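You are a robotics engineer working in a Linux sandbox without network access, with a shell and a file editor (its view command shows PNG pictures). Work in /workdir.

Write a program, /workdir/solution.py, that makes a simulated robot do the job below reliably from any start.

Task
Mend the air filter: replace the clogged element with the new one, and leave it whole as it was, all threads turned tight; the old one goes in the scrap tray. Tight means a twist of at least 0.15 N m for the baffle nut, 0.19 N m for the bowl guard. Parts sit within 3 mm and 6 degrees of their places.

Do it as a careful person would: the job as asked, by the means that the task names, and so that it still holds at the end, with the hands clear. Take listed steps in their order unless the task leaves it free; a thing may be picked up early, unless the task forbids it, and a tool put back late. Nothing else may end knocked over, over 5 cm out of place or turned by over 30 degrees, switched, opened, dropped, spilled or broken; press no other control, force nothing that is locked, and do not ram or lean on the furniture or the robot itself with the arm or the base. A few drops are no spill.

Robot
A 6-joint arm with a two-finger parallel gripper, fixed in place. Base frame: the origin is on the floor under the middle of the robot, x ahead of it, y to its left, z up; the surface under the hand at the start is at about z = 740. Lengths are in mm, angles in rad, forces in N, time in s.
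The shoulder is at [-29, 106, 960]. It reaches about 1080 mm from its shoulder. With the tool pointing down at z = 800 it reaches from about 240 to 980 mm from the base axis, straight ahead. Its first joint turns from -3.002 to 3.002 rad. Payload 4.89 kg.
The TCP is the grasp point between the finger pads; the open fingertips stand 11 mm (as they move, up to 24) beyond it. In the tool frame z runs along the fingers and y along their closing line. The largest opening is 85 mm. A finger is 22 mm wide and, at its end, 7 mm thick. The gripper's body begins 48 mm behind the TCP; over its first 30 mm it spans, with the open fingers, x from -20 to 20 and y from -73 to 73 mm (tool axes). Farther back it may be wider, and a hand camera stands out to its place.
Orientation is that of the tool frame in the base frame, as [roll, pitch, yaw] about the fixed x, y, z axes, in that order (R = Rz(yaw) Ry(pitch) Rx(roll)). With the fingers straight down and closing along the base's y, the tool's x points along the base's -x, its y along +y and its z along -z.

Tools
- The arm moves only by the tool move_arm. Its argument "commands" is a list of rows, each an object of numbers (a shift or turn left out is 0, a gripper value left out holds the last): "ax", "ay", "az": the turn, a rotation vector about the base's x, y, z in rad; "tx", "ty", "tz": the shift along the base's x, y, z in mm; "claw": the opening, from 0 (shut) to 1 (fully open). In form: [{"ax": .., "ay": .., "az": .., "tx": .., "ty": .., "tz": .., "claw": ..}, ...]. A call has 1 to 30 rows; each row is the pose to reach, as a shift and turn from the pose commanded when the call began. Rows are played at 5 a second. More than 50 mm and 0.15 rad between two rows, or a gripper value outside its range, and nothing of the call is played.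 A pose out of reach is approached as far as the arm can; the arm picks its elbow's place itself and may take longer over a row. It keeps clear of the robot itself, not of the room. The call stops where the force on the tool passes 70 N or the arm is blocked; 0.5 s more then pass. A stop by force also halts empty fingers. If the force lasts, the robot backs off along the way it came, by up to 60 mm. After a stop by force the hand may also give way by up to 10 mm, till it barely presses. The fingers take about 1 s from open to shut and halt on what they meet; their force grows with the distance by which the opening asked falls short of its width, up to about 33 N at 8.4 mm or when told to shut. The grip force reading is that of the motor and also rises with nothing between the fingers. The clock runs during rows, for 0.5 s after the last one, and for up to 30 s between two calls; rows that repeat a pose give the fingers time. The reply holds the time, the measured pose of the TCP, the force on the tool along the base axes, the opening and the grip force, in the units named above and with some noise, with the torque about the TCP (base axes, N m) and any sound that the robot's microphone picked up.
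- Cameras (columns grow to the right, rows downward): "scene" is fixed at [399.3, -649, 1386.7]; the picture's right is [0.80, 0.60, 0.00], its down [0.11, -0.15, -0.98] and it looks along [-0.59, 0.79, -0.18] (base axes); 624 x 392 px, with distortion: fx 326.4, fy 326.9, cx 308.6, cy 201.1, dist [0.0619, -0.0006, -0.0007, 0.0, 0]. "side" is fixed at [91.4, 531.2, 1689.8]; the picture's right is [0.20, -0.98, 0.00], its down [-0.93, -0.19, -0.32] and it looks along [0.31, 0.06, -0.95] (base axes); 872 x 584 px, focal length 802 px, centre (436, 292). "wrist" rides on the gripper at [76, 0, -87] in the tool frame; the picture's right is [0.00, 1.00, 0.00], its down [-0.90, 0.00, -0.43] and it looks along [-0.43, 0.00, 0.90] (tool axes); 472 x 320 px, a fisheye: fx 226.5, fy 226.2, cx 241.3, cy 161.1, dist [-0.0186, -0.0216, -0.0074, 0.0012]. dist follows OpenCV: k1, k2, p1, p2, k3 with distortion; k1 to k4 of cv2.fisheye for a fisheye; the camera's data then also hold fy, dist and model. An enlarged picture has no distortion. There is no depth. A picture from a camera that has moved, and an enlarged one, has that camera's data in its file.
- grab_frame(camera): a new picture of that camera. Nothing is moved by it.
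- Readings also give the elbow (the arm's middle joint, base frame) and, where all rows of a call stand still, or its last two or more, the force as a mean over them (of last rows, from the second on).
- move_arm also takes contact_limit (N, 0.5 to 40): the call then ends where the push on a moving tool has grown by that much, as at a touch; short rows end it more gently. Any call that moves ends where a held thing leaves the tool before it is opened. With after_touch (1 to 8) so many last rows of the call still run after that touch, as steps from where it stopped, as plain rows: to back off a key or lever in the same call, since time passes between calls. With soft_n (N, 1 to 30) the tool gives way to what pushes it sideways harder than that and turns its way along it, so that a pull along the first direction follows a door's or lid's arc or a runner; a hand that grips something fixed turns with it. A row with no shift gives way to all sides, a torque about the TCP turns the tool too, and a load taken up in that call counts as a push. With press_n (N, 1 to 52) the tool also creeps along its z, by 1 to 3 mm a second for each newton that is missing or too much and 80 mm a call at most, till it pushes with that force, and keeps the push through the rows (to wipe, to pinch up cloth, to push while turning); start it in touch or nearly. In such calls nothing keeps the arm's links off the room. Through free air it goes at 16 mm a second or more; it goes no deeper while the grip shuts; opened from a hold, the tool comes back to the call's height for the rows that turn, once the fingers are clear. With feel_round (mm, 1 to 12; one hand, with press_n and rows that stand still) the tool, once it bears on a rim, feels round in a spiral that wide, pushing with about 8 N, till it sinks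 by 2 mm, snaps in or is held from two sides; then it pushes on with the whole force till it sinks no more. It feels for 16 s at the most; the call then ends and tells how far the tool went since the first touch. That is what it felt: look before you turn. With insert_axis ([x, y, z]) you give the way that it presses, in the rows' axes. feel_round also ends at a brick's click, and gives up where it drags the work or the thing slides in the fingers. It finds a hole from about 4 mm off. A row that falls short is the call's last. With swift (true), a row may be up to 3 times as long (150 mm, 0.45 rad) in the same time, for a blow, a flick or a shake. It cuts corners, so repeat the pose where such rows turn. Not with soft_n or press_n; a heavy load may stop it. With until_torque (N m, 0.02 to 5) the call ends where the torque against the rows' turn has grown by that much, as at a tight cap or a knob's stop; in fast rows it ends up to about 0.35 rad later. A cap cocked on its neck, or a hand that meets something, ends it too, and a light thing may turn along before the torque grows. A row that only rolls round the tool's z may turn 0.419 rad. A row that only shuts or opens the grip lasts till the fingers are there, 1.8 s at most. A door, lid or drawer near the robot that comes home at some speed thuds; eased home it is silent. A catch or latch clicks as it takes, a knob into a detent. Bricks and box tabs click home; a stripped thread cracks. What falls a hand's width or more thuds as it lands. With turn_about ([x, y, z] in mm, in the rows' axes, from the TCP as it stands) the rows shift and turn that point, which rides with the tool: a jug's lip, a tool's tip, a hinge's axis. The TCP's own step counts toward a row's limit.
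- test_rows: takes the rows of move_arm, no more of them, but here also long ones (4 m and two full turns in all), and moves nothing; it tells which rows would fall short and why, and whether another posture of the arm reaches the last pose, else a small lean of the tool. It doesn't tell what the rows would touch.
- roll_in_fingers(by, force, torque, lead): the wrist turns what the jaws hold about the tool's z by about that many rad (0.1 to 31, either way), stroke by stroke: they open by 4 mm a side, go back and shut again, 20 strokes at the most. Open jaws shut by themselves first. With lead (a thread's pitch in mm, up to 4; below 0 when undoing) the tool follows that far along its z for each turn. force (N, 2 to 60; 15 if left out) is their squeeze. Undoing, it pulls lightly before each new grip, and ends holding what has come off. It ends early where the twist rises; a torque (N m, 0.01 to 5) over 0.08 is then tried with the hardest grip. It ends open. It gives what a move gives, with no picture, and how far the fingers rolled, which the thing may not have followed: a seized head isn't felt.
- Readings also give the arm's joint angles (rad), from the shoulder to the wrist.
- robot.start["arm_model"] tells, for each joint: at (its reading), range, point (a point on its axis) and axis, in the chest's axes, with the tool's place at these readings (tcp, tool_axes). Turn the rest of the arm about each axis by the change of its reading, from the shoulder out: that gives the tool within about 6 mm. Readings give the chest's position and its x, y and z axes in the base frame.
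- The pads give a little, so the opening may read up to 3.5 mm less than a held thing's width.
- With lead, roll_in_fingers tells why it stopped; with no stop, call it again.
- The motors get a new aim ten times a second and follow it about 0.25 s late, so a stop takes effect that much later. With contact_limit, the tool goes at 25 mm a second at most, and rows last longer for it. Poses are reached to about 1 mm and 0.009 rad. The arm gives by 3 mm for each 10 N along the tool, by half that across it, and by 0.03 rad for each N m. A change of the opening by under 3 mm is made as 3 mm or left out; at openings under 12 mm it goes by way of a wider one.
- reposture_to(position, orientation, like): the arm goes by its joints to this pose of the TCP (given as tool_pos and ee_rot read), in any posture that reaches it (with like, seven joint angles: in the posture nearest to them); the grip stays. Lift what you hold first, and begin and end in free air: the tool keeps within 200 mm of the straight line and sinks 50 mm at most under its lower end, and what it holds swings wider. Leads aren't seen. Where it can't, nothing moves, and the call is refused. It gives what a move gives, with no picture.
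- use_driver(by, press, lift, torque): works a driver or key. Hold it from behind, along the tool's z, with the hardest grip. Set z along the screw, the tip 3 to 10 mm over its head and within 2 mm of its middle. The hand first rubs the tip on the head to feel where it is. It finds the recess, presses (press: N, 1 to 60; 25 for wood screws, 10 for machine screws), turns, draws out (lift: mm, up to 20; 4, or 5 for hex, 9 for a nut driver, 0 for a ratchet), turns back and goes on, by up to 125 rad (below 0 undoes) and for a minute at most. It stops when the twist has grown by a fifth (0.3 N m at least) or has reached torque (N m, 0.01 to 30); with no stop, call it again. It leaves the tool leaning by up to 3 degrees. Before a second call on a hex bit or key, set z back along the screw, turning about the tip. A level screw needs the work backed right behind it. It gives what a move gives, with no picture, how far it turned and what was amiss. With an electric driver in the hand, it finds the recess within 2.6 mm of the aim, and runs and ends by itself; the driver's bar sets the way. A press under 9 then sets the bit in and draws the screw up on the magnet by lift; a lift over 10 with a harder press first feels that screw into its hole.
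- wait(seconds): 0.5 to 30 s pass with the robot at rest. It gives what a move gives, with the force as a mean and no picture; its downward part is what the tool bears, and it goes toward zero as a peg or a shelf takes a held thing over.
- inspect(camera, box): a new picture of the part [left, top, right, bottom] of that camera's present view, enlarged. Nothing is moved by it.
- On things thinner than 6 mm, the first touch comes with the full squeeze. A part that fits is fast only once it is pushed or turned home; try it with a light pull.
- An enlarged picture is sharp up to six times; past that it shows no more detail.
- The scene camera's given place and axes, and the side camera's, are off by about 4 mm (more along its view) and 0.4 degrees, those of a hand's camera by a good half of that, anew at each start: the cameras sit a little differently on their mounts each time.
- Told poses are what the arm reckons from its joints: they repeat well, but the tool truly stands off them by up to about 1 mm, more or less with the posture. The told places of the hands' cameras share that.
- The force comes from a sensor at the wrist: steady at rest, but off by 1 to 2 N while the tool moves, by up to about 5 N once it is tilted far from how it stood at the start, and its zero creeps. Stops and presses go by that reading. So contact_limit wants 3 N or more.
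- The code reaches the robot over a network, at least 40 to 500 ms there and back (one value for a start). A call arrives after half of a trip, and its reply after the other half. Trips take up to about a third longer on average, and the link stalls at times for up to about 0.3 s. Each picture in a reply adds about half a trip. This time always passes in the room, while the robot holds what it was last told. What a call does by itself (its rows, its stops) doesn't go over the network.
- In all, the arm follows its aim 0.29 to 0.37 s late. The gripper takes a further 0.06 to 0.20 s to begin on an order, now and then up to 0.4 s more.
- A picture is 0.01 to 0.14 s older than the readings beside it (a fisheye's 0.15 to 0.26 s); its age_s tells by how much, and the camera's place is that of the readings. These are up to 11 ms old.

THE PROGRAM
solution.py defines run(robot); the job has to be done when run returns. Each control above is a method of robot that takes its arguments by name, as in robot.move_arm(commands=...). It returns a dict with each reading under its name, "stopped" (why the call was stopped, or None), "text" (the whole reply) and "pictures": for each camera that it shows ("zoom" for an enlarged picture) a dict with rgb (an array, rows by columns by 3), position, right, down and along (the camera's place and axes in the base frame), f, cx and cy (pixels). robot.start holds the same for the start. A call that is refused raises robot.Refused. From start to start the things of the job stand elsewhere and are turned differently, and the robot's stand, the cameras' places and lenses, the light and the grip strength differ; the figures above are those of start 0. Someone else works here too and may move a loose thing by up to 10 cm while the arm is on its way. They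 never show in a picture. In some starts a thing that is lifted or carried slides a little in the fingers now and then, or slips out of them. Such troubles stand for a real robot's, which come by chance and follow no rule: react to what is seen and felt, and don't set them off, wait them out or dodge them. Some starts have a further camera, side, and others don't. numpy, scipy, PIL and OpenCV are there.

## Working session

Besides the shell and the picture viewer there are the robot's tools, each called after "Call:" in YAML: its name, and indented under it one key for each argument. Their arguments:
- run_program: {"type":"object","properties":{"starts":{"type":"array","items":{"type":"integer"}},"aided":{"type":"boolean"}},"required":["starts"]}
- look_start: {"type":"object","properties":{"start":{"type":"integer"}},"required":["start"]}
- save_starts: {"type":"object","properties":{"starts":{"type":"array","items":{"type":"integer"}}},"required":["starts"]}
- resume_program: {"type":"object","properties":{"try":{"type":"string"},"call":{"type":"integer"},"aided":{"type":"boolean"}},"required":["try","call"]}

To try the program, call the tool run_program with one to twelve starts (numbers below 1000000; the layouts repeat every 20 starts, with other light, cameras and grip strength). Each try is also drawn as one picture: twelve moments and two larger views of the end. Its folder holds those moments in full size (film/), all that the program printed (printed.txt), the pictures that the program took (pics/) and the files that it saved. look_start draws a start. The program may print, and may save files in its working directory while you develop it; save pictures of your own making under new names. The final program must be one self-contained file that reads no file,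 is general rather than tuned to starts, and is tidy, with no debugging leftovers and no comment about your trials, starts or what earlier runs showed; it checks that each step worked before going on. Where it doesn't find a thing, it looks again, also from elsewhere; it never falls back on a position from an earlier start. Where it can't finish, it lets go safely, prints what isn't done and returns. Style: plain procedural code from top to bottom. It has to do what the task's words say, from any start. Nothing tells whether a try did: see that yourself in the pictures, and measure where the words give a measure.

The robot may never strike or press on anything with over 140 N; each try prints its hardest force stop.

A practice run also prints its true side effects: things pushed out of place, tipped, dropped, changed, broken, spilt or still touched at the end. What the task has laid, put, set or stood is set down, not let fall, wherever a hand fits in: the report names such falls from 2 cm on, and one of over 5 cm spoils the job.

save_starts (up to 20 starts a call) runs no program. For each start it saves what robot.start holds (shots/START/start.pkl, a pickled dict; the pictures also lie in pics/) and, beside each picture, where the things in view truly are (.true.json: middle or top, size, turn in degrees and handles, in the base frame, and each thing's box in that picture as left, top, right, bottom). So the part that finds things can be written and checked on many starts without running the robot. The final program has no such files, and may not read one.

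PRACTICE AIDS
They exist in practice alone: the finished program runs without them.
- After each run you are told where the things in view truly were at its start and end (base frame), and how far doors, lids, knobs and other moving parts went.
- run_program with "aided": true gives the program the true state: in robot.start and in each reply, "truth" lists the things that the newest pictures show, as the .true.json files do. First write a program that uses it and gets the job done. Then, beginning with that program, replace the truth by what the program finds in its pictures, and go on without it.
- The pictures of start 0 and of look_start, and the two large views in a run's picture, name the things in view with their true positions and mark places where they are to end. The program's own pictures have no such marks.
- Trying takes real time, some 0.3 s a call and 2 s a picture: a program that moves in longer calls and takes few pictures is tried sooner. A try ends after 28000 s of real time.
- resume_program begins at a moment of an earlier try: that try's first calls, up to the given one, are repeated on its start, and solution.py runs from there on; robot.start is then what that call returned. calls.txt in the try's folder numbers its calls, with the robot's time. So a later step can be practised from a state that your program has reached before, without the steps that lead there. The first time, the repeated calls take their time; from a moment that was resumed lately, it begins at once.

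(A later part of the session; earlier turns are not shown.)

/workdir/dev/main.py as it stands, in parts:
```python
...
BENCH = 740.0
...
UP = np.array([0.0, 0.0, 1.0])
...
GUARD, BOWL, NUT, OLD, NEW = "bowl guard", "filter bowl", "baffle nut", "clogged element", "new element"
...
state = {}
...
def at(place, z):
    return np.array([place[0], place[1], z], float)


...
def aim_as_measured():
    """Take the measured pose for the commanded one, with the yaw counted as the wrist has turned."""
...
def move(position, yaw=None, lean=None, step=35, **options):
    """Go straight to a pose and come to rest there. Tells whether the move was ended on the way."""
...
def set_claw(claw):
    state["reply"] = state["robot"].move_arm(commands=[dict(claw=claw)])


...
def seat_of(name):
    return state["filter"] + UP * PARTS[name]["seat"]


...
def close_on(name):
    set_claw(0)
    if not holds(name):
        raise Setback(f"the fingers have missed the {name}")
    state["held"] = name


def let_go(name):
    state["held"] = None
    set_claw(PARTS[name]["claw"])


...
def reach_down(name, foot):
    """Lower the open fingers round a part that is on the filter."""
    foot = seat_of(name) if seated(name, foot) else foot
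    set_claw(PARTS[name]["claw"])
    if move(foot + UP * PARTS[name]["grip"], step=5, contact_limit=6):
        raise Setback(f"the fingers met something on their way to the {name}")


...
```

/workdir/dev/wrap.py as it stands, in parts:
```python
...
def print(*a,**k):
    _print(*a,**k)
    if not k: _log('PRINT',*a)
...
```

View /workdir/runs/030_start200/film.png

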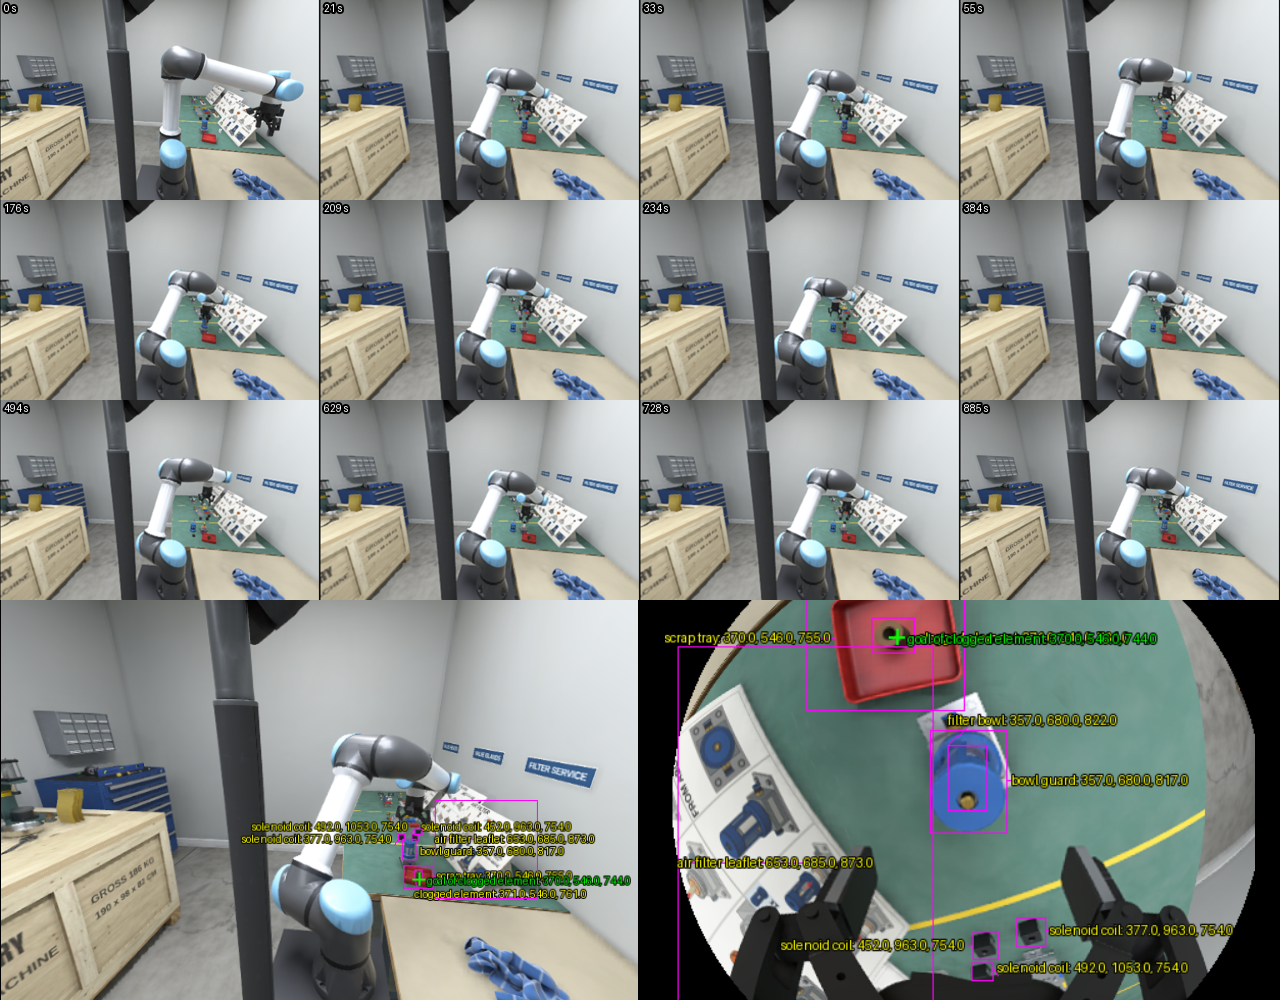

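```bash
cd /workdir && for d in runs/030*; do echo $d $(cat $d/printed.txt | tr '\n' '|') ; done; ls runs/030_start200; sed -n 1,210p runs/030_start200/calls.txt | cut -c1-170 | grep -n -i "roll" 
```

```text
runs/030_start200 The filter is mended.|
runs/030_start201 The filter is mended.|
runs/030_start202 The filter is mended.|
runs/030_start203 The filter is mended.|
runs/030_start204 The filter is mended.|
runs/030_start205 The filter is mended.|
runs/030_start206 The filter is mended.|
runs/030_start207 The filter is mended.|
runs/030_start208 The filter is mended.|
runs/030_start209 The filter is mended.|
calls.txt
film
film.png
pics
printed.txt
solution.py
32:32 126.8 s roll_in_fingers
33:33 175.7 s roll_in_fingers
66:66 321.0 s roll_in_fingers
67:67 383.6 s roll_in_fingers
68:68 444.0 s roll_in_fingers
149:149 629.4 s roll_in_fingers
150:150 690.2 s roll_in_fingers
151:151 723.1 s roll_in_fingers
193:193 854.5 s roll_in_fingers
194:194 877.2 s roll_in_fingers
```

Call:
run_program:
  starts: [210,211,212,213,214,215,216,217,218,219]

```text
start 210: the program ran to its end; ended at 873 s after 184 calls; force stops 0; side effects: none; picture: runs/031_start210/film.png
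truly, at the start (base frame, mm): swirl ring middle [357.0, 630.0, 788.0], turned -90.0 degrees; new element middle [295.0, 511.0, 757.0], turned 160.0 degrees; filter bowl middle [357.0, 630.0, 822.0], turned -90.0 degrees; bowl guard middle [357.0, 630.0, 817.0], turned -90.0 degrees; clogged element middle [357.0, 630.0, 809.0], turned -90.0 degrees; filter scrap top [428.0, 767.0, 744.0], turned -73.0 degrees
truly, at the end (base frame, mm): swirl ring middle [357.0, 630.0, 788.0], turned -90.0 degrees; new element middle [357.0, 630.0, 809.0], turned 159.0 degrees; filter bowl middle [357.0, 631.0, 822.0], turned -90.0 degrees; baffle nut middle [357.0, 630.0, 834.0], turned -110.0 degrees; bowl guard middle [357.0, 630.0, 817.0], turned -86.0 degrees; clogged element middle [429.0, 766.0, 761.0], turned -93.0 degrees; filter scrap top [428.0, 767.0, 744.0], turned -73.0 degrees; scrap tray middle [428.0, 767.0, 755.0], turned -73.0 degrees; air filter leaflet middle [658.0, 652.0, 873.0], turned -86.0 degrees; solenoid coil middle [377.0, 913.0, 754.0], turned -90.0 degrees; solenoid coil middle [452.0, 913.0, 754.0], turned -90.0 degrees; solenoid coil middle [492.0, 1003.0, 754.0], turned -90.0 degrees
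The filter is mended.

start 211: the program ran to its end; ended at 888 s after 184 calls; force stops 0; side effects: none; picture: runs/031_start211/film.png
truly, at the start (base frame, mm): swirl ring middle [357.0, 630.0, 788.0], turned -90.0 degrees; new element middle [466.0, 561.0, 757.0], turned -158.0 degrees; filter bowl middle [357.0, 630.0, 822.0], turned -90.0 degrees; bowl guard middle [357.0, 630.0, 817.0], turned -90.0 degrees; clogged element middle [357.0, 630.0, 809.0], turned -90.0 degrees; filter scrap top [333.0, 461.0, 744.0], turned -93.0 degrees; scrap tray middle [333.0, 461.0, 755.0], turned -93.0 degrees
truly, at the end (base frame, mm): swirl ring middle [357.0, 630.0, 788.0], turned -90.0 degrees; new element middle [357.0, 630.0, 809.0], turned -146.0 degrees; filter bowl middle [357.0, 631.0, 822.0], turned -90.0 degrees; baffle nut middle [357.0, 630.0, 834.0], turned -110.0 degrees; bowl guard middle [357.0, 630.0, 817.0], turned -86.0 degrees; clogged element middle [334.0, 461.0, 761.0], turned -96.0 degrees; filter scrap top [333.0, 461.0, 744.0], turned -93.0 degrees; scrap tray middle [333.0, 461.0, 755.0], turned -93.0 degrees; air filter leaflet middle [640.0, 661.0, 873.0], turned -95.0 degrees; solenoid coil middle [377.0, 913.0, 754.0], turned -90.0 degrees; solenoid coil middle [452.0, 913.0, 754.0], turned -90.0 degrees; solenoid coil middle [492.0, 1003.0, 754.0], turned -90.0 degrees
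The filter is mended.

start 212: the program ran to its end; ended at 898 s after 181 calls; force stops 0; side effects: none; picture: runs/031_start212/film.png
truly, at the start (base frame, mm): new element middle [229.0, 840.0, 757.0], turned 115.0 degrees; filter bowl middle [357.0, 780.0, 822.0], turned -90.0 degrees; bowl guard middle [357.0, 780.0, 817.0], turned -90.0 degrees; clogged element middle [357.0, 780.0, 809.0], turned -90.0 degrees; filter scrap top [325.0, 604.0, 744.0], turned -95.0 degrees; scrap tray middle [325.0, 604.0, 755.0], turned -95.0 degrees
truly, at the end (base frame, mm): swirl ring middle [357.0, 780.0, 788.0], turned -90.0 degrees; new element middle [357.0, 779.0, 809.0], turned 89.0 degrees; filter bowl middle [357.0, 781.0, 822.0], turned -90.0 degrees; baffle nut middle [357.0, 780.0, 834.0], turned -105.0 degrees; bowl guard middle [357.0, 780.0, 817.0], turned -87.0 degrees; clogged element middle [325.0, 603.0, 761.0], turned -92.0 degrees; filter scrap top [325.0, 604.0, 744.0], turned -95.0 degrees; scrap tray middle [325.0, 604.0, 755.0], turned -95.0 degrees; air filter leaflet middle [606.0, 784.0, 873.0], turned -84.0 degrees; solenoid coil middle [377.0, 1063.0, 754.0], turned -90.0 degrees; solenoid coil middle [452.0, 1063.0, 754.0], turned -90.0 degrees; solenoid coil middle [492.0, 1153.0, 754.0], turned -90.0 degrees
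The filter is mended.

start 213: the program ran to its end; ended at 876 s after 182 calls; force stops 0; side effects: none; picture: runs/031_start213/film.png
truly, at the start (base frame, mm): swirl ring middle [357.0, 680.0, 788.0], turned -90.0 degrees; new element middle [225.0, 788.0, 757.0], turned -85.0 degrees; filter bowl middle [357.0, 680.0, 822.0], turned -90.0 degrees; bowl guard middle [357.0, 680.0, 817.0], turned -90.0 degrees; clogged element middle [357.0, 680.0, 809.0], turned -90.0 degrees; filter scrap top [310.0, 543.0, 744.0], turned -90.0 degrees; scrap tray middle [310.0, 543.0, 755.0], turned -90.0 degrees; air filter leaflet middle [576.0, 712.0, 873.0], turned -90.0 degrees
truly, at the end (base frame, mm): swirl ring middle [357.0, 680.0, 788.0], turned -90.0 degrees; new element middle [357.0, 680.0, 809.0], turned -95.0 degrees; filter bowl middle [357.0, 680.0, 822.0], turned -90.0 degrees; baffle nut middle [357.0, 680.0, 834.0], turned -109.0 degrees; bowl guard middle [357.0, 680.0, 817.0], turned -71.0 degrees; clogged element middle [310.0, 544.0, 761.0], turned -92.0 degrees; filter scrap top [310.0, 543.0, 744.0], turned -90.0 degrees; scrap tray middle [310.0, 543.0, 755.0], turned -90.0 degrees; air filter leaflet middle [576.0, 712.0, 873.0], turned -90.0 degrees; solenoid coil middle [377.0, 963.0, 754.0], turned -90.0 degrees; solenoid coil middle [452.0, 963.0, 754.0], turned -90.0 degrees; solenoid coil middle [492.0, 1053.0, 754.0], turned -90.0 degrees
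The filter is mended.

start 214: the program ran to its end; ended at 859 s after 186 calls; force stops 0; side effects: none; picture: runs/031_start214/film.png
truly, at the start (base frame, mm): swirl ring middle [357.0, 780.0, 788.0], turned -90.0 degrees; new element middle [252.0, 755.0, 757.0], turned -133.0 degrees; filter bowl middle [357.0, 780.0, 822.0], turned -90.0 degrees; bowl guard middle [357.0, 780.0, 817.0], turned -90.0 degrees; clogged element middle [357.0, 780.0, 809.0], turned -90.0 degrees; filter scrap top [342.0, 633.0, 744.0], turned -74.0 degrees
truly, at the end (base frame, mm): swirl ring middle [357.0, 780.0, 788.0], turned -89.0 degrees; new element middle [357.0, 779.0, 809.0], turned -135.0 degrees; filter bowl middle [357.0, 780.0, 822.0], turned -90.0 degrees; baffle nut middle [357.0, 780.0, 834.0], turned -93.0 degrees; bowl guard middle [357.0, 780.0, 817.0], turned -86.0 degrees; clogged element middle [343.0, 632.0, 761.0], turned -92.0 degrees; filter scrap top [342.0, 633.0, 744.0], turned -74.0 degrees; scrap tray middle [342.0, 633.0, 755.0], turned -74.0 degrees; air filter leaflet middle [580.0, 771.0, 873.0], turned -86.0 degrees; solenoid coil middle [377.0, 1063.0, 754.0], turned -90.0 degrees; solenoid coil middle [452.0, 1063.0, 754.0], turned -90.0 degrees; solenoid coil middle [492.0, 1153.0, 754.0], turned -90.0 degrees
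The filter is mended.

start 215: the program ran to its end; ended at 892 s after 190 calls; force stops 0; side effects: none; picture: runs/031_start215/film.png
truly, at the start (base frame, mm): swirl ring middle [580.0, -557.0, 788.0], turned -180.0 degrees; new element middle [719.0, -538.0, 757.0], turned -174.0 degrees; filter bowl middle [580.0, -557.0, 822.0], turned 180.0 degrees; bowl guard middle [580.0, -557.0, 817.0], turned 180.0 degrees; clogged element middle [580.0, -557.0, 809.0], turned -180.0 degrees; filter scrap top [419.0, -457.0, 744.0], turned -168.0 degrees; blue cloth middle [9.0, -683.0, 762.0], its own corners [[68.0, -604.0, 756.0], [5.0, -662.0, 741.0], [-50.0, -622.0, 760.0], [73.0, -770.0, 741.0]], 26% lying open
truly, at the end (base frame, mm): swirl ring middle [580.0, -557.0, 788.0], turned 180.0 degrees; new element middle [580.0, -557.0, 809.0], turned 178.0 degrees; filter bowl middle [580.0, -557.0, 822.0], turned -170.0 degrees; baffle nut middle [580.0, -557.0, 834.0], turned 167.0 degrees; bowl guard middle [580.0, -557.0, 817.0], turned -176.0 degrees; clogged element middle [418.0, -458.0, 761.0], turned 175.0 degrees; filter scrap top [419.0, -457.0, 744.0], turned -168.0 degrees; scrap tray middle [419.0, -457.0, 755.0], turned -168.0 degrees; air filter leaflet middle [568.0, -832.0, 873.0], turned -169.0 degrees; solenoid coil middle [863.0, -577.0, 754.0], turned -180.0 degrees; solenoid coil middle [863.0, -652.0, 754.0], turned -180.0 degrees; solenoid coil middle [953.0, -692.0, 754.0], turned -180.0 degrees
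take off the bowl: the filter bowl has slipped out of the fingers
The filter is mended.

start 216: the program ran to its end; ended at 861 s after 184 calls; force stops 0; side effects: none; picture: runs/031_start216/film.png
truly, at the start (base frame, mm): swirl ring middle [357.0, 580.0, 788.0], turned -90.0 degrees; new element middle [198.0, 635.0, 757.0], turned -155.0 degrees; filter bowl middle [357.0, 580.0, 822.0], turned -90.0 degrees; bowl guard middle [357.0, 580.0, 817.0], turned -90.0 degrees; clogged element middle [357.0, 580.0, 809.0], turned -90.0 degrees; filter scrap top [363.0, 395.0, 744.0], turned -94.0 degrees; scrap tray middle [363.0, 395.0, 755.0], turned -94.0 degrees
truly, at the end (base frame, mm): swirl ring middle [357.0, 580.0, 788.0], turned -90.0 degrees; new element middle [357.0, 581.0, 809.0], turned -170.0 degrees; filter bowl middle [357.0, 581.0, 822.0], turned -90.0 degrees; baffle nut middle [357.0, 580.0, 834.0], turned -111.0 degrees; bowl guard middle [357.0, 580.0, 817.0], turned -86.0 degrees; clogged element middle [363.0, 394.0, 761.0], turned -106.0 degrees; filter scrap top [363.0, 395.0, 744.0], turned -94.0 degrees; scrap tray middle [363.0, 395.0, 755.0], turned -94.0 degrees; air filter leaflet middle [653.0, 552.0, 873.0], turned -87.0 degrees; solenoid coil middle [377.0, 863.0, 754.0], turned -90.0 degrees; solenoid coil middle [452.0, 863.0, 754.0], turned -90.0 degrees; solenoid coil middle [492.0, 953.0, 754.0], turned -90.0 degrees
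The filter is mended.

start 217: the program ran to its end; ended at 948 s after 216 calls; force stops 0; side effects: none; picture: runs/031_start217/film.png
truly, at the start (base frame, mm): new element middle [383.0, 896.0, 757.0], turned -153.0 degrees; filter bowl middle [407.0, 730.0, 822.0], turned -90.0 degrees; bowl guard middle [407.0, 730.0, 817.0], turned -90.0 degrees; filter scrap top [292.0, 651.0, 744.0], turned -100.0 degrees; scrap tray middle [292.0, 651.0, 755.0], turned -100.0 degrees
truly, at the end (base frame, mm): swirl ring middle [407.0, 730.0, 788.0], turned -90.0 degrees; new element middle [407.0, 729.0, 809.0], turned -159.0 degrees; filter bowl middle [407.0, 730.0, 822.0], turned -90.0 degrees; baffle nut middle [407.0, 730.0, 834.0], turned -102.0 degrees; bowl guard middle [407.0, 730.0, 817.0], turned -86.0 degrees; clogged element middle [293.0, 651.0, 761.0], turned -85.0 degrees; filter scrap top [292.0, 651.0, 744.0], turned -100.0 degrees; scrap tray middle [292.0, 651.0, 755.0], turned -100.0 degrees; air filter leaflet middle [621.0, 763.0, 873.0], turned -94.0 degrees; solenoid coil middle [427.0, 1013.0, 754.0], turned -90.0 degrees; solenoid coil middle [502.0, 1013.0, 754.0], turned -90.0 degrees; solenoid coil middle [542.0, 1103.0, 754.0], turned -90.0 degrees
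The filter is mended.

start 218: the program ran to its end; ended at 953 s after 190 calls; force stops 0; side effects: none; picture: runs/031_start218/film.png
truly, at the start (base frame, mm): swirl ring middle [357.0, 780.0, 788.0], turned -90.0 degrees; new element middle [215.0, 796.0, 757.0], turned -164.0 degrees; filter bowl middle [357.0, 780.0, 822.0], turned -90.0 degrees; bowl guard middle [357.0, 780.0, 817.0], turned -90.0 degrees; clogged element middle [357.0, 780.0, 809.0], turned -90.0 degrees; filter scrap top [361.0, 616.0, 744.0], turned -90.0 degrees; scrap tray middle [361.0, 616.0, 755.0], turned -90.0 degrees
truly, at the end (base frame, mm): swirl ring middle [357.0, 780.0, 788.0], turned -90.0 degrees; new element middle [357.0, 780.0, 809.0], turned -180.0 degrees; filter bowl middle [357.0, 780.0, 822.0], turned -90.0 degrees; baffle nut middle [357.0, 780.0, 834.0], turned -106.0 degrees; bowl guard middle [357.0, 780.0, 817.0], turned -86.0 degrees; clogged element middle [361.0, 615.0, 761.0], turned -94.0 degrees; filter scrap top [361.0, 616.0, 744.0], turned -90.0 degrees; scrap tray middle [361.0, 616.0, 755.0], turned -90.0 degrees; air filter leaflet middle [653.0, 768.0, 873.0], turned -100.0 degrees; solenoid coil middle [377.0, 1063.0, 754.0], turned -90.0 degrees; solenoid coil middle [452.0, 1063.0, 754.0], turned -90.0 degrees; solenoid coil middle [492.0, 1153.0, 754.0], turned -90.0 degrees
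The filter is mended.

start 219: the program ran to its end; ended at 866 s after 197 calls; force stops 0; side effects: none; picture: runs/031_start219/film.png
truly, at the start (base frame, mm): swirl ring middle [357.0, 730.0, 788.0], turned -90.0 degrees; new element middle [366.0, 602.0, 757.0], turned 56.0 degrees; filter bowl middle [357.0, 730.0, 822.0], turned -90.0 degrees; bowl guard middle [357.0, 730.0, 817.0], turned -90.0 degrees; filter scrap top [234.0, 616.0, 744.0], turned -96.0 degrees; scrap tray middle [234.0, 616.0, 755.0], turned -96.0 degrees
truly, at the end (base frame, mm): swirl ring middle [357.0, 730.0, 788.0], turned -90.0 degrees; new element middle [357.0, 730.0, 809.0], turned 60.0 degrees; filter bowl middle [357.0, 731.0, 822.0], turned -90.0 degrees; baffle nut middle [357.0, 730.0, 834.0], turned -109.0 degrees; bowl guard middle [357.0, 730.0, 817.0], turned -89.0 degrees; clogged element middle [235.0, 617.0, 761.0], turned -84.0 degrees; filter scrap top [234.0, 616.0, 744.0], turned -96.0 degrees; scrap tray middle [234.0, 616.0, 755.0], turned -96.0 degrees; air filter leaflet middle [631.0, 768.0, 873.0], turned -75.0 degrees; solenoid coil middle [377.0, 1013.0, 754.0], turned -90.0 degrees; solenoid coil middle [452.0, 1013.0, 754.0], turned -90.0 degrees; solenoid coil middle [492.0, 1103.0, 754.0], turned -90.0 degrees
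The filter is mended.
```

```bash
cd /workdir && cat dev/probe.py; cat dev/mk.py | head -40; tail -12 runs/030_start200/calls.txt; echo; tail -10 runs/031_start213/calls.txt; echo; tail -10 runs/030_start201/calls.txt; echo; sed -n 38,70p runs/031_start215/calls.txt; ls runs/031_start215/pics | head -60
```

```text
_put_on=put_on
def put_on(name):
    _put_on(name)
    if 'pitch' in PARTS[name]:
        rb=state['robot']; rb.grab_frame(camera='wrist'); y0=_D['T'][name]['yaw']
        reach_down(name,seat_of(name)); rest=np.mean([rb.wait(seconds=.5)['wrist_torque'][2] for _ in range(3)]); close_on(name); T=[];Y=[]
        for k in range(60):
            move(state['aim'],state['yaw']-.015); T.append(round(state['reply']['wrist_torque'][2]-rest,2))
            if len(T)>2 and min(T[-2:])>{NUT:.17,GUARD:.21}[name]: break
        let_go(name); on_filter(name); print('PROBE',name,'yaw',y0,'->',_D['T'][name]['yaw'],'twist',[float(t) for t in T[-4:]],len(T))
# usage: mk.py RUNDIR WNNN TESTFILE  -> solution.py that resumes with the saved state and runs job()
import sys,pickle,zlib,base64,numpy as np,re
R,W,T=sys.argv[1:4]
st=pickle.load(open(f'runs/{R}/{W}.pkl','rb'))['state']; st['fixtures']=pickle.load(open(f'runs/{R}/map.pkl','rb'))['fixtures']
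blob=base64.b64encode(zlib.compress(pickle.dumps(st))).decode()
src=open('dev/main.py').read()+open('dev/wrap.py').read()+f'''
import zlib as _z, base64 as _b
def _resume(robot):
    state.update(_pk.loads(_z.decompress(_b.b64decode("{blob}"))))
    state['robot']=robot; state['reply']=robot.wait(seconds=.5); aim_as_measured(); wide_picture()
    job()
_run=_resume
'''+open(T).read()
open('solution.py','w').write(src)
L=open(f'runs/{R}/log.txt').read().split('\n')
i=[k for k,l in enumerate(L) if 'WIDE'+W[1:] in l][0]
for l in L[i-2:i+2]: print(l[:110])
189 778.2 s inspect
190 779.7 s move_arm
191 784.7 s move_arm
192 786.5 s move_arm
193 854.5 s roll_in_fingers
194 877.2 s roll_in_fingers
195 878.4 s move_arm
196 880.0 s move_arm
197 881.4 s move_arm
198 881.5 s inspect
199 883.1 s move_arm
200 884.5 s move_arm

173 774.0 s move_arm
174 775.6 s move_arm
175 846.4 s roll_in_fingers
176 869.6 s roll_in_fingers
177 870.8 s move_arm
178 872.3 s move_arm
179 873.7 s move_arm
180 873.8 s inspect
181 875.1 s move_arm
182 876.4 s move_arm

173 779.6 s move_arm
174 781.5 s move_arm
175 850.7 s roll_in_fingers
176 874.2 s roll_in_fingers
177 875.4 s move_arm
178 876.9 s move_arm
179 878.3 s move_arm
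180 878.4 s inspect
181 879.9 s move_arm
182 881.3 s move_arm

38 201.0 s move_arm
39 203.3 s move_arm
40 204.7 s move_arm
41 206.3 s move_arm
42 206.6 s inspect
43 209.2 s move_arm
44 209.4 s grab_frame
45 212.3 s move_arm
46 212.5 s inspect
47 214.1 s move_arm
48 218.4 s move_arm
49 220.7 s move_arm
50 224.9 s move_arm
51 226.6 s move_arm
52 228.2 s move_arm
53 229.7 s move_arm
54 232.1 s move_arm
55 232.3 s grab_frame
56 235.1 s move_arm
57 235.3 s inspect
58 238.8 s move_arm
59 239.0 s inspect
60 244.2 s move_arm
61 244.5 s inspect
62 247.9 s move_arm
63 248.1 s grab_frame
64 248.7 s inspect
65 250.4 s move_arm
66 250.7 s grab_frame
67 253.8 s move_arm
68 254.1 s inspect
69 255.5 s move_arm
70 258.8 s move_arm
000_scene.json
000_scene.png
000_side.json
000_side.png
000_wrist.json
000_wrist.png
004_wrist.json
004_wrist.png
005_zoom.json
005_zoom.png
008_zoom.json
008_zoom.png
012_zoom.json
012_zoom.png
015_zoom.json
015_zoom.png
018_zoom.json
018_zoom.png
021_zoom.json
021_zoom.png
024_wrist.json
024_wrist.png
025_zoom.json
025_zoom.png
028_wrist.json
028_wrist.png
031_wrist.json
031_wrist.png
033_wrist.json
033_wrist.png
036_wrist.json
036_wrist.png
038_zoom.json
038_zoom.png
056_zoom.json
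056_zoom.png
058_wrist.json
058_wrist.png
060_zoom.json
060_zoom.png
071_wrist.json
071_wrist.png
073_zoom.json
073_zoom.png
075_zoom.json
075_zoom.png
077_zoom.json
077_zoom.png
080_wrist.json
080_wrist.png
081_zoom.json
081_zoom.png
083_wrist.json
083_wrist.png
085_zoom.json
085_zoom.png
103_zoom.json
103_zoom.png
107_zoom.json
107_zoom.png
```

```bash
cd /workdir && cat > dev/probe2.py <<'EOF'


def run(robot):
    r = robot.grab_frame(camera="wrist")
    def truth(name):
        return [t for t in robot.grab_frame(camera="wrist")["truth"] if t["name"] == name][0]
    state.update({"robot": robot, "reply": robot.wait(seconds=.5), "base": np.array([-29., 106.]), "held": None, "places": {}})
    aim_as_measured()
    t = truth(GUARD)
    state["filter"] = at(t["centre"], BENCH)
    print("guard", t["centre"], t["yaw"])
    set_claw(.9)
    move(seat_of(GUARD) + UP * 110)
    reach_down(GUARD, seat_of(GUARD))
    rest = np.mean([robot.wait(seconds=.5)["wrist_torque"][2] for _ in range(3)])
    close_on(GUARD)
    T = []
    for k in range(60):
        move(state["aim"], state["yaw"] - .012); T.append(round(float(state["reply"]["wrist_torque"][2] - rest), 2))
        if len(T) > 2 and min(T[-2:]) > .22: break
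    print("tightening way", T, "yaw", truth(GUARD)["yaw"])
    let_go(GUARD); close_on(GUARD)
    T = []
    for k in range(30):
        move(state["aim"], state["yaw"] + .012); T.append(round(float(state["reply"]["wrist_torque"][2] - rest), 2))
    print("undoing way", T, "yaw", truth(GUARD)["yaw"])
    let_go(GUARD)
EOF
cat dev/main.py dev/probe2.py > solution.py
```

```text
(no output)
```

Call:
resume_program:
  try: "030_start200"
  call: 200
  aided: true

```text
start 200: the program ran to its end; ended at 950 s after 49 calls; force stops 0; side effects: none; picture: runs/032_start200/film.png
truly, at the start (base frame, mm): swirl ring middle [357.0, 680.0, 788.0], turned -90.0 degrees; new element middle [506.0, 685.0, 757.0], turned 58.0 degrees; filter bowl middle [357.0, 680.0, 822.0], turned -90.0 degrees; baffle nut middle [357.0, 680.0, 834.0], turned -90.0 degrees; bowl guard middle [357.0, 680.0, 817.0], turned -90.0 degrees; clogged element middle [357.0, 680.0, 809.0], turned -90.0 degrees; filter scrap top [370.0, 546.0, 744.0], turned -105.0 degrees; blue cloth middle [483.0, 109.0, 762.0], its own corners [[404.0, 168.0, 756.0], [462.0, 105.0, 741.0], [422.0, 50.0, 760.0], [570.0, 173.0, 741.0]], 26% lying open; sealant stick middle [455.0, -105.0, 774.0], turned -82.0 degrees; oil bottle middle [530.0, -140.0, 787.0], turned -82.0 degrees
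truly, at the end (base frame, mm): swirl ring middle [357.0, 680.0, 788.0], turned -90.0 degrees; new element middle [357.0, 680.0, 809.0], turned 83.0 degrees; filter bowl middle [357.0, 680.0, 822.0], turned -85.0 degrees; bowl guard middle [357.0, 680.0, 817.0], turned -54.0 degrees; clogged element middle [371.0, 546.0, 761.0], turned -97.0 degrees; filter scrap top [370.0, 546.0, 744.0], turned -105.0 degrees; scrap tray middle [370.0, 546.0, 755.0], turned -105.0 degrees; air filter leaflet middle [653.0, 685.0, 873.0], turned -86.0 degrees; solenoid coil middle [377.0, 963.0, 754.0], turned -90.0 degrees; solenoid coil middle [452.0, 963.0, 754.0], turned -90.0 degrees; solenoid coil middle [492.0, 1053.0, 754.0], turned -90.0 degrees; silencer middle [582.0, 1058.0, 769.0], turned -90.0 degrees
guard [357.0, 680.0, 817.0] -72.0
tightening way [0.27, 0.34, 0.31] yaw -74.0
undoing way [-0.23, -0.35, -0.35, -0.35, -0.34, -0.35, -0.34, -0.32, -0.33, -0.32, -0.31, -0.29, -0.27, -0.27, -0.27, -0.27, -0.26, -0.25, -0.24, -0.23, -0.22, -0.2, -0.2, -0.19, -0.18, -0.18, -0.16, -0.16, -0.14, -0.11] yaw -54.0
```

Call:
resume_program:
  try: "031_start213"
  call: 182
  aided: true

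```text
start 213: the program ran to its end; ended at 940 s after 49 calls; force stops 0; side effects: none; picture: runs/033_start213/film.png
truly, at the start (base frame, mm): swirl ring middle [357.0, 680.0, 788.0], turned -90.0 degrees; new element middle [225.0, 788.0, 757.0], turned -85.0 degrees; filter bowl middle [357.0, 680.0, 822.0], turned -90.0 degrees; bowl guard middle [357.0, 680.0, 817.0], turned -90.0 degrees; clogged element middle [357.0, 680.0, 809.0], turned -90.0 degrees; filter scrap top [310.0, 543.0, 744.0], turned -90.0 degrees; scrap tray middle [310.0, 543.0, 755.0], turned -90.0 degrees; air filter leaflet middle [576.0, 712.0, 873.0], turned -90.0 degrees
truly, at the end (base frame, mm): swirl ring middle [357.0, 680.0, 788.0], turned -90.0 degrees; new element middle [357.0, 680.0, 809.0], turned -95.0 degrees; filter bowl middle [357.0, 680.0, 822.0], turned -90.0 degrees; bowl guard middle [357.0, 680.0, 817.0], turned -53.0 degrees; clogged element middle [310.0, 544.0, 761.0], turned -92.0 degrees; filter scrap top [310.0, 543.0, 744.0], turned -90.0 degrees; scrap tray middle [310.0, 543.0, 755.0], turned -90.0 degrees; air filter leaflet middle [576.0, 712.0, 873.0], turned -90.0 degrees; solenoid coil middle [377.0, 963.0, 754.0], turned -90.0 degrees; solenoid coil middle [452.0, 963.0, 754.0], turned -90.0 degrees; solenoid coil middle [492.0, 1053.0, 754.0], turned -90.0 degrees; silencer middle [582.0, 1058.0, 769.0], turned -90.0 degrees
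guard [357.0, 680.0, 817.0] -71.0
tightening way [0.35, 0.33, 0.35] yaw -73.0
undoing way [-0.28, -0.33, -0.35, -0.36, -0.35, -0.35, -0.32, -0.33, -0.3, -0.3, -0.3, -0.29, -0.29, -0.27, -0.27, -0.26, -0.26, -0.21, -0.24, -0.23, -0.23, -0.22, -0.18, -0.18, -0.15, -0.16, -0.18, -0.14, -0.15, -0.15] yaw -53.0
```

Call:
resume_program:
  try: "030_start201"
  call: 182
  aided: true

```text
start 201: the program ran to its end; ended at 946 s after 49 calls; force stops 0; side effects: none; picture: runs/034_start201/film.png
truly, at the start (base frame, mm): new element middle [428.0, 658.0, 757.0], turned -64.0 degrees; filter bowl middle [357.0, 730.0, 822.0], turned -90.0 degrees; bowl guard middle [357.0, 730.0, 817.0], turned -90.0 degrees; clogged element middle [357.0, 730.0, 809.0], turned -90.0 degrees; filter scrap top [284.0, 591.0, 744.0], turned -115.0 degrees; scrap tray middle [284.0, 591.0, 755.0], turned -115.0 degrees
truly, at the end (base frame, mm): swirl ring middle [357.0, 730.0, 788.0], turned -89.0 degrees; new element middle [357.0, 729.0, 809.0], turned -14.0 degrees; filter bowl middle [357.0, 730.0, 822.0], turned -89.0 degrees; bowl guard middle [357.0, 730.0, 817.0], turned -54.0 degrees; clogged element middle [285.0, 590.0, 761.0], turned -89.0 degrees; filter scrap top [284.0, 591.0, 744.0], turned -115.0 degrees; scrap tray middle [284.0, 591.0, 755.0], turned -115.0 degrees; air filter leaflet middle [617.0, 742.0, 873.0], turned -105.0 degrees; solenoid coil middle [377.0, 1013.0, 754.0], turned -90.0 degrees; solenoid coil middle [452.0, 1013.0, 754.0], turned -90.0 degrees; solenoid coil middle [492.0, 1103.0, 754.0], turned -90.0 degrees; silencer middle [582.0, 1108.0, 769.0], turned -90.0 degrees
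guard [357.0, 730.0, 817.0] -72.0
tightening way [0.28, 0.35, 0.35] yaw -73.0
undoing way [-0.27, -0.31, -0.33, -0.34, -0.34, -0.35, -0.34, -0.33, -0.3, -0.31, -0.28, -0.29, -0.27, -0.28, -0.27, -0.26, -0.25, -0.23, -0.2, -0.18, -0.21, -0.19, -0.18, -0.18, -0.17, -0.15, -0.15, -0.14, -0.11, -0.12] yaw -54.0
```

```bash
cd /workdir && grep -n -A7 "roll" runs/031_start214/calls.txt | sed -n 20,45p; echo; grep roll runs/030_start200/calls.txt; sed -e 's/GUARD/NUT/g; s/set_claw(.9)/set_claw(.55)/; s/UP \* 110/UP * 76/; s/> .22: break/> .17: break/; s/range(30)/range(45)/' dev/probe2.py > dev/probe3.py; cat dev/main.py dev/probe3.py > solution.py
```

```text
75-75 458.1 s move_arm
--
134:134 604.9 s roll_in_fingers
135:135 667.5 s roll_in_fingers
136:136 701.2 s roll_in_fingers
137-137 702.5 s move_arm
138-138 703.8 s move_arm
139-139 705.5 s move_arm
140-140 705.6 s inspect
141-141 707.8 s move_arm
142-142 707.9 s grab_frame
143-143 708.6 s inspect
--
179:179 829.7 s roll_in_fingers
180:180 852.5 s roll_in_fingers
181-181 853.6 s move_arm
182-182 855.1 s move_arm
183-183 856.4 s move_arm
184-184 856.5 s inspect
185-185 857.7 s move_arm
186-186 859.0 s move_arm

32 126.8 s roll_in_fingers
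33 175.7 s roll_in_fingers
66 321.0 s roll_in_fingers
67 383.6 s roll_in_fingers
68 444.0 s roll_in_fingers
149 629.4 s roll_in_fingers
150 690.2 s roll_in_fingers
151 723.1 s roll_in_fingers
193 854.5 s roll_in_fingers
194 877.2 s roll_in_fingers
```

Call:
resume_program:
  try: "031_start214"
  call: 140
  aided: true

```text
start 214: the program ran to its end; ended at 795 s after 71 calls; force stops 0; side effects: none; picture: runs/035_start214/film.png
truly, at the start (base frame, mm): swirl ring middle [357.0, 780.0, 788.0], turned -90.0 degrees; new element middle [252.0, 755.0, 757.0], turned -133.0 degrees; filter bowl middle [357.0, 780.0, 822.0], turned -90.0 degrees; bowl guard middle [357.0, 780.0, 817.0], turned -90.0 degrees; clogged element middle [357.0, 780.0, 809.0], turned -90.0 degrees; filter scrap top [342.0, 633.0, 744.0], turned -74.0 degrees
truly, at the end (base frame, mm): swirl ring middle [357.0, 780.0, 788.0], turned -89.0 degrees; new element middle [357.0, 779.0, 809.0], turned -134.0 degrees; filter bowl middle [173.0, 789.0, 778.0], turned -78.0 degrees; baffle nut middle [357.0, 780.0, 834.0], turned -66.0 degrees; bowl guard middle [206.0, 680.0, 779.0], turned -80.0 degrees; clogged element middle [343.0, 632.0, 761.0], turned -92.0 degrees; filter scrap top [342.0, 633.0, 744.0], turned -74.0 degrees; scrap tray middle [342.0, 633.0, 755.0], turned -74.0 degrees; air filter leaflet middle [580.0, 771.0, 873.0], turned -86.0 degrees; solenoid coil middle [377.0, 1063.0, 754.0], turned -90.0 degrees; solenoid coil middle [452.0, 1063.0, 754.0], turned -90.0 degrees; solenoid coil middle [492.0, 1153.0, 754.0], turned -90.0 degrees; silencer middle [582.0, 1158.0, 769.0], turned -90.0 degrees
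guard [357.0, 780.0, 834.0] -93.0
tightening way [-0.06, -0.1, -0.05, 0.04, 0.15, 0.14, 0.17, 0.15, 0.19, 0.22] yaw -94.0
undoing way [0.06, -0.12, -0.18, -0.16, -0.17, -0.18, -0.25, -0.16, -0.2, -0.17, -0.17, -0.2, -0.11, -0.16, -0.16, -0.14, -0.16, -0.11, -0.15, -0.18, -0.13, -0.09, -0.1, -0.1, -0.14, -0.15, -0.12, -0.11, -0.07, -0.05, -0.05, -0.06, -0.05, -0.01, -0.0, -0.07, -0.05, -0.05, -0.04, -0.05, -0.05, -0.04, -0.05, -0.03, -0.03] yaw -66.0
```

Call:
resume_program:
  try: "030_start200"
  call: 155
  aided: true

```text
start 200: the program ran to its end; ended at 833 s after 79 calls; force stops 0; side effects: none; picture: runs/036_start200/film.png
truly, at the start (base frame, mm): swirl ring middle [357.0, 680.0, 788.0], turned -90.0 degrees; new element middle [506.0, 685.0, 757.0], turned 58.0 degrees; filter bowl middle [357.0, 680.0, 822.0], turned -90.0 degrees; baffle nut middle [357.0, 680.0, 834.0], turned -90.0 degrees; bowl guard middle [357.0, 680.0, 817.0], turned -90.0 degrees; clogged element middle [357.0, 680.0, 809.0], turned -90.0 degrees; filter scrap top [370.0, 546.0, 744.0], turned -105.0 degrees; blue cloth middle [483.0, 109.0, 762.0], its own corners [[404.0, 168.0, 756.0], [462.0, 105.0, 741.0], [422.0, 50.0, 760.0], [570.0, 173.0, 741.0]], 26% lying open; sealant stick middle [455.0, -105.0, 774.0], turned -82.0 degrees; oil bottle middle [530.0, -140.0, 787.0], turned -82.0 degrees
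truly, at the end (base frame, mm): swirl ring middle [357.0, 680.0, 788.0], turned -90.0 degrees; new element middle [357.0, 680.0, 809.0], turned 83.0 degrees; filter bowl middle [276.0, 778.0, 778.0], turned -80.0 degrees; baffle nut middle [357.0, 680.0, 834.0], turned -74.0 degrees; bowl guard middle [255.0, 683.0, 779.0], turned -81.0 degrees; clogged element middle [371.0, 546.0, 761.0], turned -97.0 degrees; filter scrap top [370.0, 546.0, 744.0], turned -105.0 degrees; scrap tray middle [370.0, 546.0, 755.0], turned -105.0 degrees; air filter leaflet middle [653.0, 685.0, 873.0], turned -86.0 degrees; solenoid coil middle [377.0, 963.0, 754.0], turned -90.0 degrees; solenoid coil middle [452.0, 963.0, 754.0], turned -90.0 degrees; solenoid coil middle [492.0, 1053.0, 754.0], turned -90.0 degrees; silencer middle [582.0, 1058.0, 769.0], turned -90.0 degrees
guard [357.0, 680.0, 834.0] -102.0
tightening way [-0.0, 0.05, 0.04, 0.02, 0.02, 0.03, 0.03, -0.02, -0.04, -0.07, -0.08, 0.05, 0.08, 0.12, 0.18, 0.17, 0.2, 0.19] yaw -102.0
undoing way [-0.11, -0.15, -0.18, -0.21, -0.16, -0.23, -0.2, -0.24, -0.26, -0.16, -0.12, -0.16, -0.14, -0.12, -0.14, -0.13, -0.09, -0.12, -0.12, -0.13, -0.13, -0.11, -0.1, -0.1, -0.06, -0.08, -0.08, -0.06, -0.07, -0.06, -0.06, -0.05, -0.04, -0.06, -0.07, -0.05, -0.06, -0.04, -0.04, -0.03, -0.03, -0.03, -0.04, -0.06, -0.03] yaw -74.0
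```

```bash
cd /workdir && cat > dev/probe4.py <<'EOF'


def run(robot):
    def truth(name):
        return [t for t in robot.grab_frame(camera="wrist")["truth"] if t["name"] == name][0]
    state.update({"robot": robot, "reply": robot.wait(seconds=.5), "base": np.array([-29., 106.]), "held": None, "places": {}})
    aim_as_measured()
    t = truth(NUT)
    state["filter"] = at(t["centre"], BENCH)
    print("nut", t["centre"], t["yaw"])
    set_claw(.55)
    move(seat_of(NUT) + UP * 76)
    reach_down(NUT, seat_of(NUT))
    for tq in (.25, .25, .3, .3, .35, .4, .45, .5, .6, .7):
        r = robot.roll_in_fingers(by=3, lead=1, force=15, torque=tq); state["reply"] = r; aim_as_measured()
        print(tq, "rolled", r["fingers rolled"], "yaw", truth(NUT)["yaw"], r["stopped"], [k + str(r[k]) for k in r if k.startswith("heard")])
    print(r["text"])
EOF
cat dev/main.py dev/probe4.py > solution.py
```

```text
(no output)
```

Call:
resume_program:
  try: "031_start214"
  call: 140
  aided: true

```text
start 214: the program ran to its end; ended at 912 s after 26 calls; force stops 0; side effects: none; picture: runs/037_start214/film.png
truly, at the start (base frame, mm): swirl ring middle [357.0, 780.0, 788.0], turned -90.0 degrees; new element middle [252.0, 755.0, 757.0], turned -133.0 degrees; filter bowl middle [357.0, 780.0, 822.0], turned -90.0 degrees; bowl guard middle [357.0, 780.0, 817.0], turned -90.0 degrees; clogged element middle [357.0, 780.0, 809.0], turned -90.0 degrees; filter scrap top [342.0, 633.0, 744.0], turned -74.0 degrees
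truly, at the end (base frame, mm): swirl ring middle [357.0, 780.0, 788.0], turned -89.0 degrees; new element middle [357.0, 779.0, 809.0], turned -135.0 degrees; filter bowl middle [173.0, 789.0, 778.0], turned -78.0 degrees; baffle nut middle [357.0, 780.0, 834.0], turned -104.0 degrees; bowl guard middle [206.0, 680.0, 779.0], turned -80.0 degrees; clogged element middle [343.0, 632.0, 761.0], turned -92.0 degrees; filter scrap top [342.0, 633.0, 744.0], turned -74.0 degrees; scrap tray middle [342.0, 633.0, 755.0], turned -74.0 degrees; air filter leaflet middle [580.0, 771.0, 873.0], turned -86.0 degrees; solenoid coil middle [377.0, 1063.0, 754.0], turned -90.0 degrees; solenoid coil middle [452.0, 1063.0, 754.0], turned -90.0 degrees; solenoid coil middle [492.0, 1153.0, 754.0], turned -90.0 degrees; silencer middle [582.0, 1158.0, 769.0], turned -90.0 degrees
nut [357.0, 780.0, 834.0] -93.0
0.25 rolled 0.0 yaw -97.0 the twist at the wrist rose to the torque asked for []
0.25 rolled 0.0 yaw -99.0 the twist at the wrist rose to the torque asked for []
0.3 rolled 0.0 yaw -100.0 the twist at the wrist rose to the torque asked for []
0.3 rolled 0.0 yaw -100.0 the twist at the wrist rose to the torque asked for []
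0.35 rolled 3.002 yaw -101.0 None []
0.4 rolled 3.002 yaw -102.0 None []
0.45 rolled 3.002 yaw -103.0 None []
0.5 rolled 3.002 yaw -103.0 None []
0.6 rolled 3.002 yaw -104.0 None []
0.7 rolled 3.002 yaw -104.0 None []
t: 912.2
tool_pos: [357.8, 780.0, 856.4]
ee_rot: [3.138, 0.002, 2.58]
wrist_force: [1.1, 0.4, -0.5]
mean force: [0.67, 0.32, -0.37]
wrist_torque: [-0.05, 0.12, 0.02]
finger_gap: 34.8
finger_force: 0.0
joint angles: [1.045, 0.953, 0.0, 0.897, 1.854, 1.573, 1.607]
elbow: [228.0, 302.9, 1206.1]
chest position: [0.1, -0.0, 960.0]
chest axes: [[1.0, 0.0, 0.0], [0.0, 1.0, 0.0], [0.0, 0.0, 1.0]]
fingers rolled: 3.002
strokes: 3
```

```bash
cd /workdir && cat > dev/probe5.py <<'EOF'


def run(robot):
    def truth(name):
        return [t for t in robot.grab_frame(camera="wrist")["truth"] if t["name"] == name][0]
    state.update({"robot": robot, "reply": robot.wait(seconds=.5), "base": np.array([-29., 106.]), "held": None, "places": {}})
    aim_as_measured()
    t = truth(NUT)
    state["filter"] = at(t["centre"], BENCH)
    print("nut", t["centre"], t["yaw"])
    set_claw(.55)
    move(seat_of(NUT) + UP * 76)
    reach_down(NUT, seat_of(NUT))
    for s in (.5, 2):
        W = [robot.wait(seconds=s)["wrist_torque"][2] for _ in range(12)]
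        print("wait", s, W, np.mean(W).round(3), np.std(W).round(3))
    rest = np.mean(W)
    close_on(NUT)
    print("grip", state["reply"]["finger_force"], state["reply"]["finger_gap"])
    for k in range(24):
        move(state["aim"], state["yaw"] - .04)
        W = [robot.wait(seconds=.5)["wrist_torque"][2] for _ in range(5)]
        print(k, round(state["reply"]["wrist_torque"][2] - rest, 2), (np.mean(W) - rest).round(3), truth(NUT)["yaw"], state["reply"]["finger_gap"])
    let_go(NUT)
    print(truth(NUT)["yaw"])
EOF
cat dev/main.py dev/probe5.py > solution.py
```

```text
(no output)
```

Call:
resume_program:
  try: "031_start214"
  call: 140
  aided: true

```text
start 214: the program ran to its end; ended at 921 s after 201 calls; force stops 0; side effects: none; picture: runs/038_start214/film.png
truly, at the start (base frame, mm): swirl ring middle [357.0, 780.0, 788.0], turned -90.0 degrees; new element middle [252.0, 755.0, 757.0], turned -133.0 degrees; filter bowl middle [357.0, 780.0, 822.0], turned -90.0 degrees; bowl guard middle [357.0, 780.0, 817.0], turned -90.0 degrees; clogged element middle [357.0, 780.0, 809.0], turned -90.0 degrees; filter scrap top [342.0, 633.0, 744.0], turned -74.0 degrees
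truly, at the end (base frame, mm): swirl ring middle [357.0, 780.0, 788.0], turned -89.0 degrees; new element middle [357.0, 779.0, 809.0], turned -135.0 degrees; filter bowl middle [173.0, 789.0, 778.0], turned -78.0 degrees; baffle nut middle [357.0, 780.0, 834.0], turned -101.0 degrees; bowl guard middle [206.0, 680.0, 779.0], turned -80.0 degrees; clogged element middle [343.0, 632.0, 761.0], turned -92.0 degrees; filter scrap top [342.0, 633.0, 744.0], turned -74.0 degrees; scrap tray middle [342.0, 633.0, 755.0], turned -74.0 degrees; air filter leaflet middle [580.0, 771.0, 873.0], turned -86.0 degrees; solenoid coil middle [377.0, 1063.0, 754.0], turned -90.0 degrees; solenoid coil middle [452.0, 1063.0, 754.0], turned -90.0 degrees; solenoid coil middle [492.0, 1153.0, 754.0], turned -90.0 degrees; silencer middle [582.0, 1158.0, 769.0], turned -90.0 degrees
nut [357.0, 780.0, 834.0] -93.0
wait 0.5 [0.02, 0.02, 0.02, 0.03, 0.02, 0.03, 0.02, 0.02, 0.03, 0.02, 0.02, 0.02] 0.022 0.004
wait 2 [0.02, 0.02, 0.03, 0.03, 0.02, 0.03, 0.03, 0.02, 0.02, 0.03, 0.03, 0.03] 0.026 0.005
grip 23.3 22.8
0 -0.07 -0.086 -93.0 22.4
1 0.12 0.006 -93.0 22.0
2 0.2 0.092 -94.0 22.4
3 0.24 0.118 -95.0 22.4
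4 0.34 0.15 -97.0 22.4
5 0.41 0.146 -99.0 22.4
6 0.29 0.126 -100.0 22.8
7 0.27 0.122 -100.0 22.8
8 0.2 0.11 -101.0 23.2
9 0.22 0.12 -101.0 23.2
10 0.19 0.112 -101.0 23.6
11 0.2 0.086 -102.0 23.6
12 0.21 0.09 -102.0 23.6
13 0.19 0.042 -102.0 24.0
14 0.17 0.022 -102.0 24.0
15 0.14 0.036 -102.0 24.0
16 0.0 -0.008 -102.0 24.0
17 0.11 -0.03 -102.0 24.0
18 0.06 -0.044 -102.0 23.6
19 -0.01 -0.068 -102.0 23.6
20 0.04 -0.06 -102.0 23.6
21 0.01 -0.09 -102.0 23.2
22 -0.02 -0.108 -102.0 22.8
23 -0.06 -0.124 -101.0 22.8
-101.0
```

Call:
resume_program:
  try: "030_start200"
  call: 155
  aided: true

```text
start 200: the program ran to its end; ended at 968 s after 201 calls; force stops 0; side effects: none; picture: runs/039_start200/film.png
truly, at the start (base frame, mm): swirl ring middle [357.0, 680.0, 788.0], turned -90.0 degrees; new element middle [506.0, 685.0, 757.0], turned 58.0 degrees; filter bowl middle [357.0, 680.0, 822.0], turned -90.0 degrees; baffle nut middle [357.0, 680.0, 834.0], turned -90.0 degrees; bowl guard middle [357.0, 680.0, 817.0], turned -90.0 degrees; clogged element middle [357.0, 680.0, 809.0], turned -90.0 degrees; filter scrap top [370.0, 546.0, 744.0], turned -105.0 degrees; blue cloth middle [483.0, 109.0, 762.0], its own corners [[404.0, 168.0, 756.0], [462.0, 105.0, 741.0], [422.0, 50.0, 760.0], [570.0, 173.0, 741.0]], 26% lying open; sealant stick middle [455.0, -105.0, 774.0], turned -82.0 degrees; oil bottle middle [530.0, -140.0, 787.0], turned -82.0 degrees
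truly, at the end (base frame, mm): swirl ring middle [357.0, 680.0, 788.0], turned -90.0 degrees; new element middle [357.0, 680.0, 809.0], turned 82.0 degrees; filter bowl middle [276.0, 778.0, 778.0], turned -80.0 degrees; baffle nut middle [357.0, 680.0, 834.0], turned -112.0 degrees; bowl guard middle [255.0, 683.0, 779.0], turned -81.0 degrees; clogged element middle [371.0, 546.0, 761.0], turned -97.0 degrees; filter scrap top [370.0, 546.0, 744.0], turned -105.0 degrees; scrap tray middle [370.0, 546.0, 755.0], turned -105.0 degrees; air filter leaflet middle [653.0, 685.0, 873.0], turned -86.0 degrees; solenoid coil middle [377.0, 963.0, 754.0], turned -90.0 degrees; solenoid coil middle [452.0, 963.0, 754.0], turned -90.0 degrees; solenoid coil middle [492.0, 1053.0, 754.0], turned -90.0 degrees; silencer middle [582.0, 1058.0, 769.0], turned -90.0 degrees
nut [357.0, 680.0, 834.0] -102.0
wait 0.5 [0.03, 0.03, 0.04, 0.02, 0.03, 0.03, 0.03, 0.04, 0.03, 0.03, 0.03, 0.03] 0.031 0.005
wait 2 [0.04, 0.03, 0.04, 0.04, 0.03, 0.03, 0.03, 0.04, 0.03, 0.03, 0.03, 0.03] 0.033 0.005
grip 23.5 23.1
0 0.01 -0.087 -101.0 23.1
1 -0.0 -0.087 -101.0 22.8
2 -0.07 -0.099 -100.0 22.4
3 0.17 0.051 -100.0 22.0
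4 0.21 0.105 -101.0 22.4
5 0.21 0.081 -103.0 22.4
6 0.26 0.095 -105.0 22.4
7 0.31 0.109 -107.0 22.4
8 0.36 0.161 -109.0 22.4
9 0.28 0.123 -110.0 22.8
10 0.23 0.133 -110.0 22.8
11 0.24 0.091 -111.0 23.1
12 0.22 0.125 -111.0 23.1
13 0.19 0.091 -112.0 23.7
14 0.18 0.083 -112.0 23.7
15 0.24 0.089 -112.0 23.7
16 0.23 0.067 -112.0 24.1
17 0.19 0.083 -112.0 24.1
18 0.15 0.041 -112.0 24.1
19 0.13 0.017 -112.0 24.1
20 0.09 0.007 -112.0 24.1
21 0.07 -0.017 -112.0 23.7
22 0.08 -0.031 -112.0 23.7
23 0.09 -0.071 -112.0 23.7
-112.0
```

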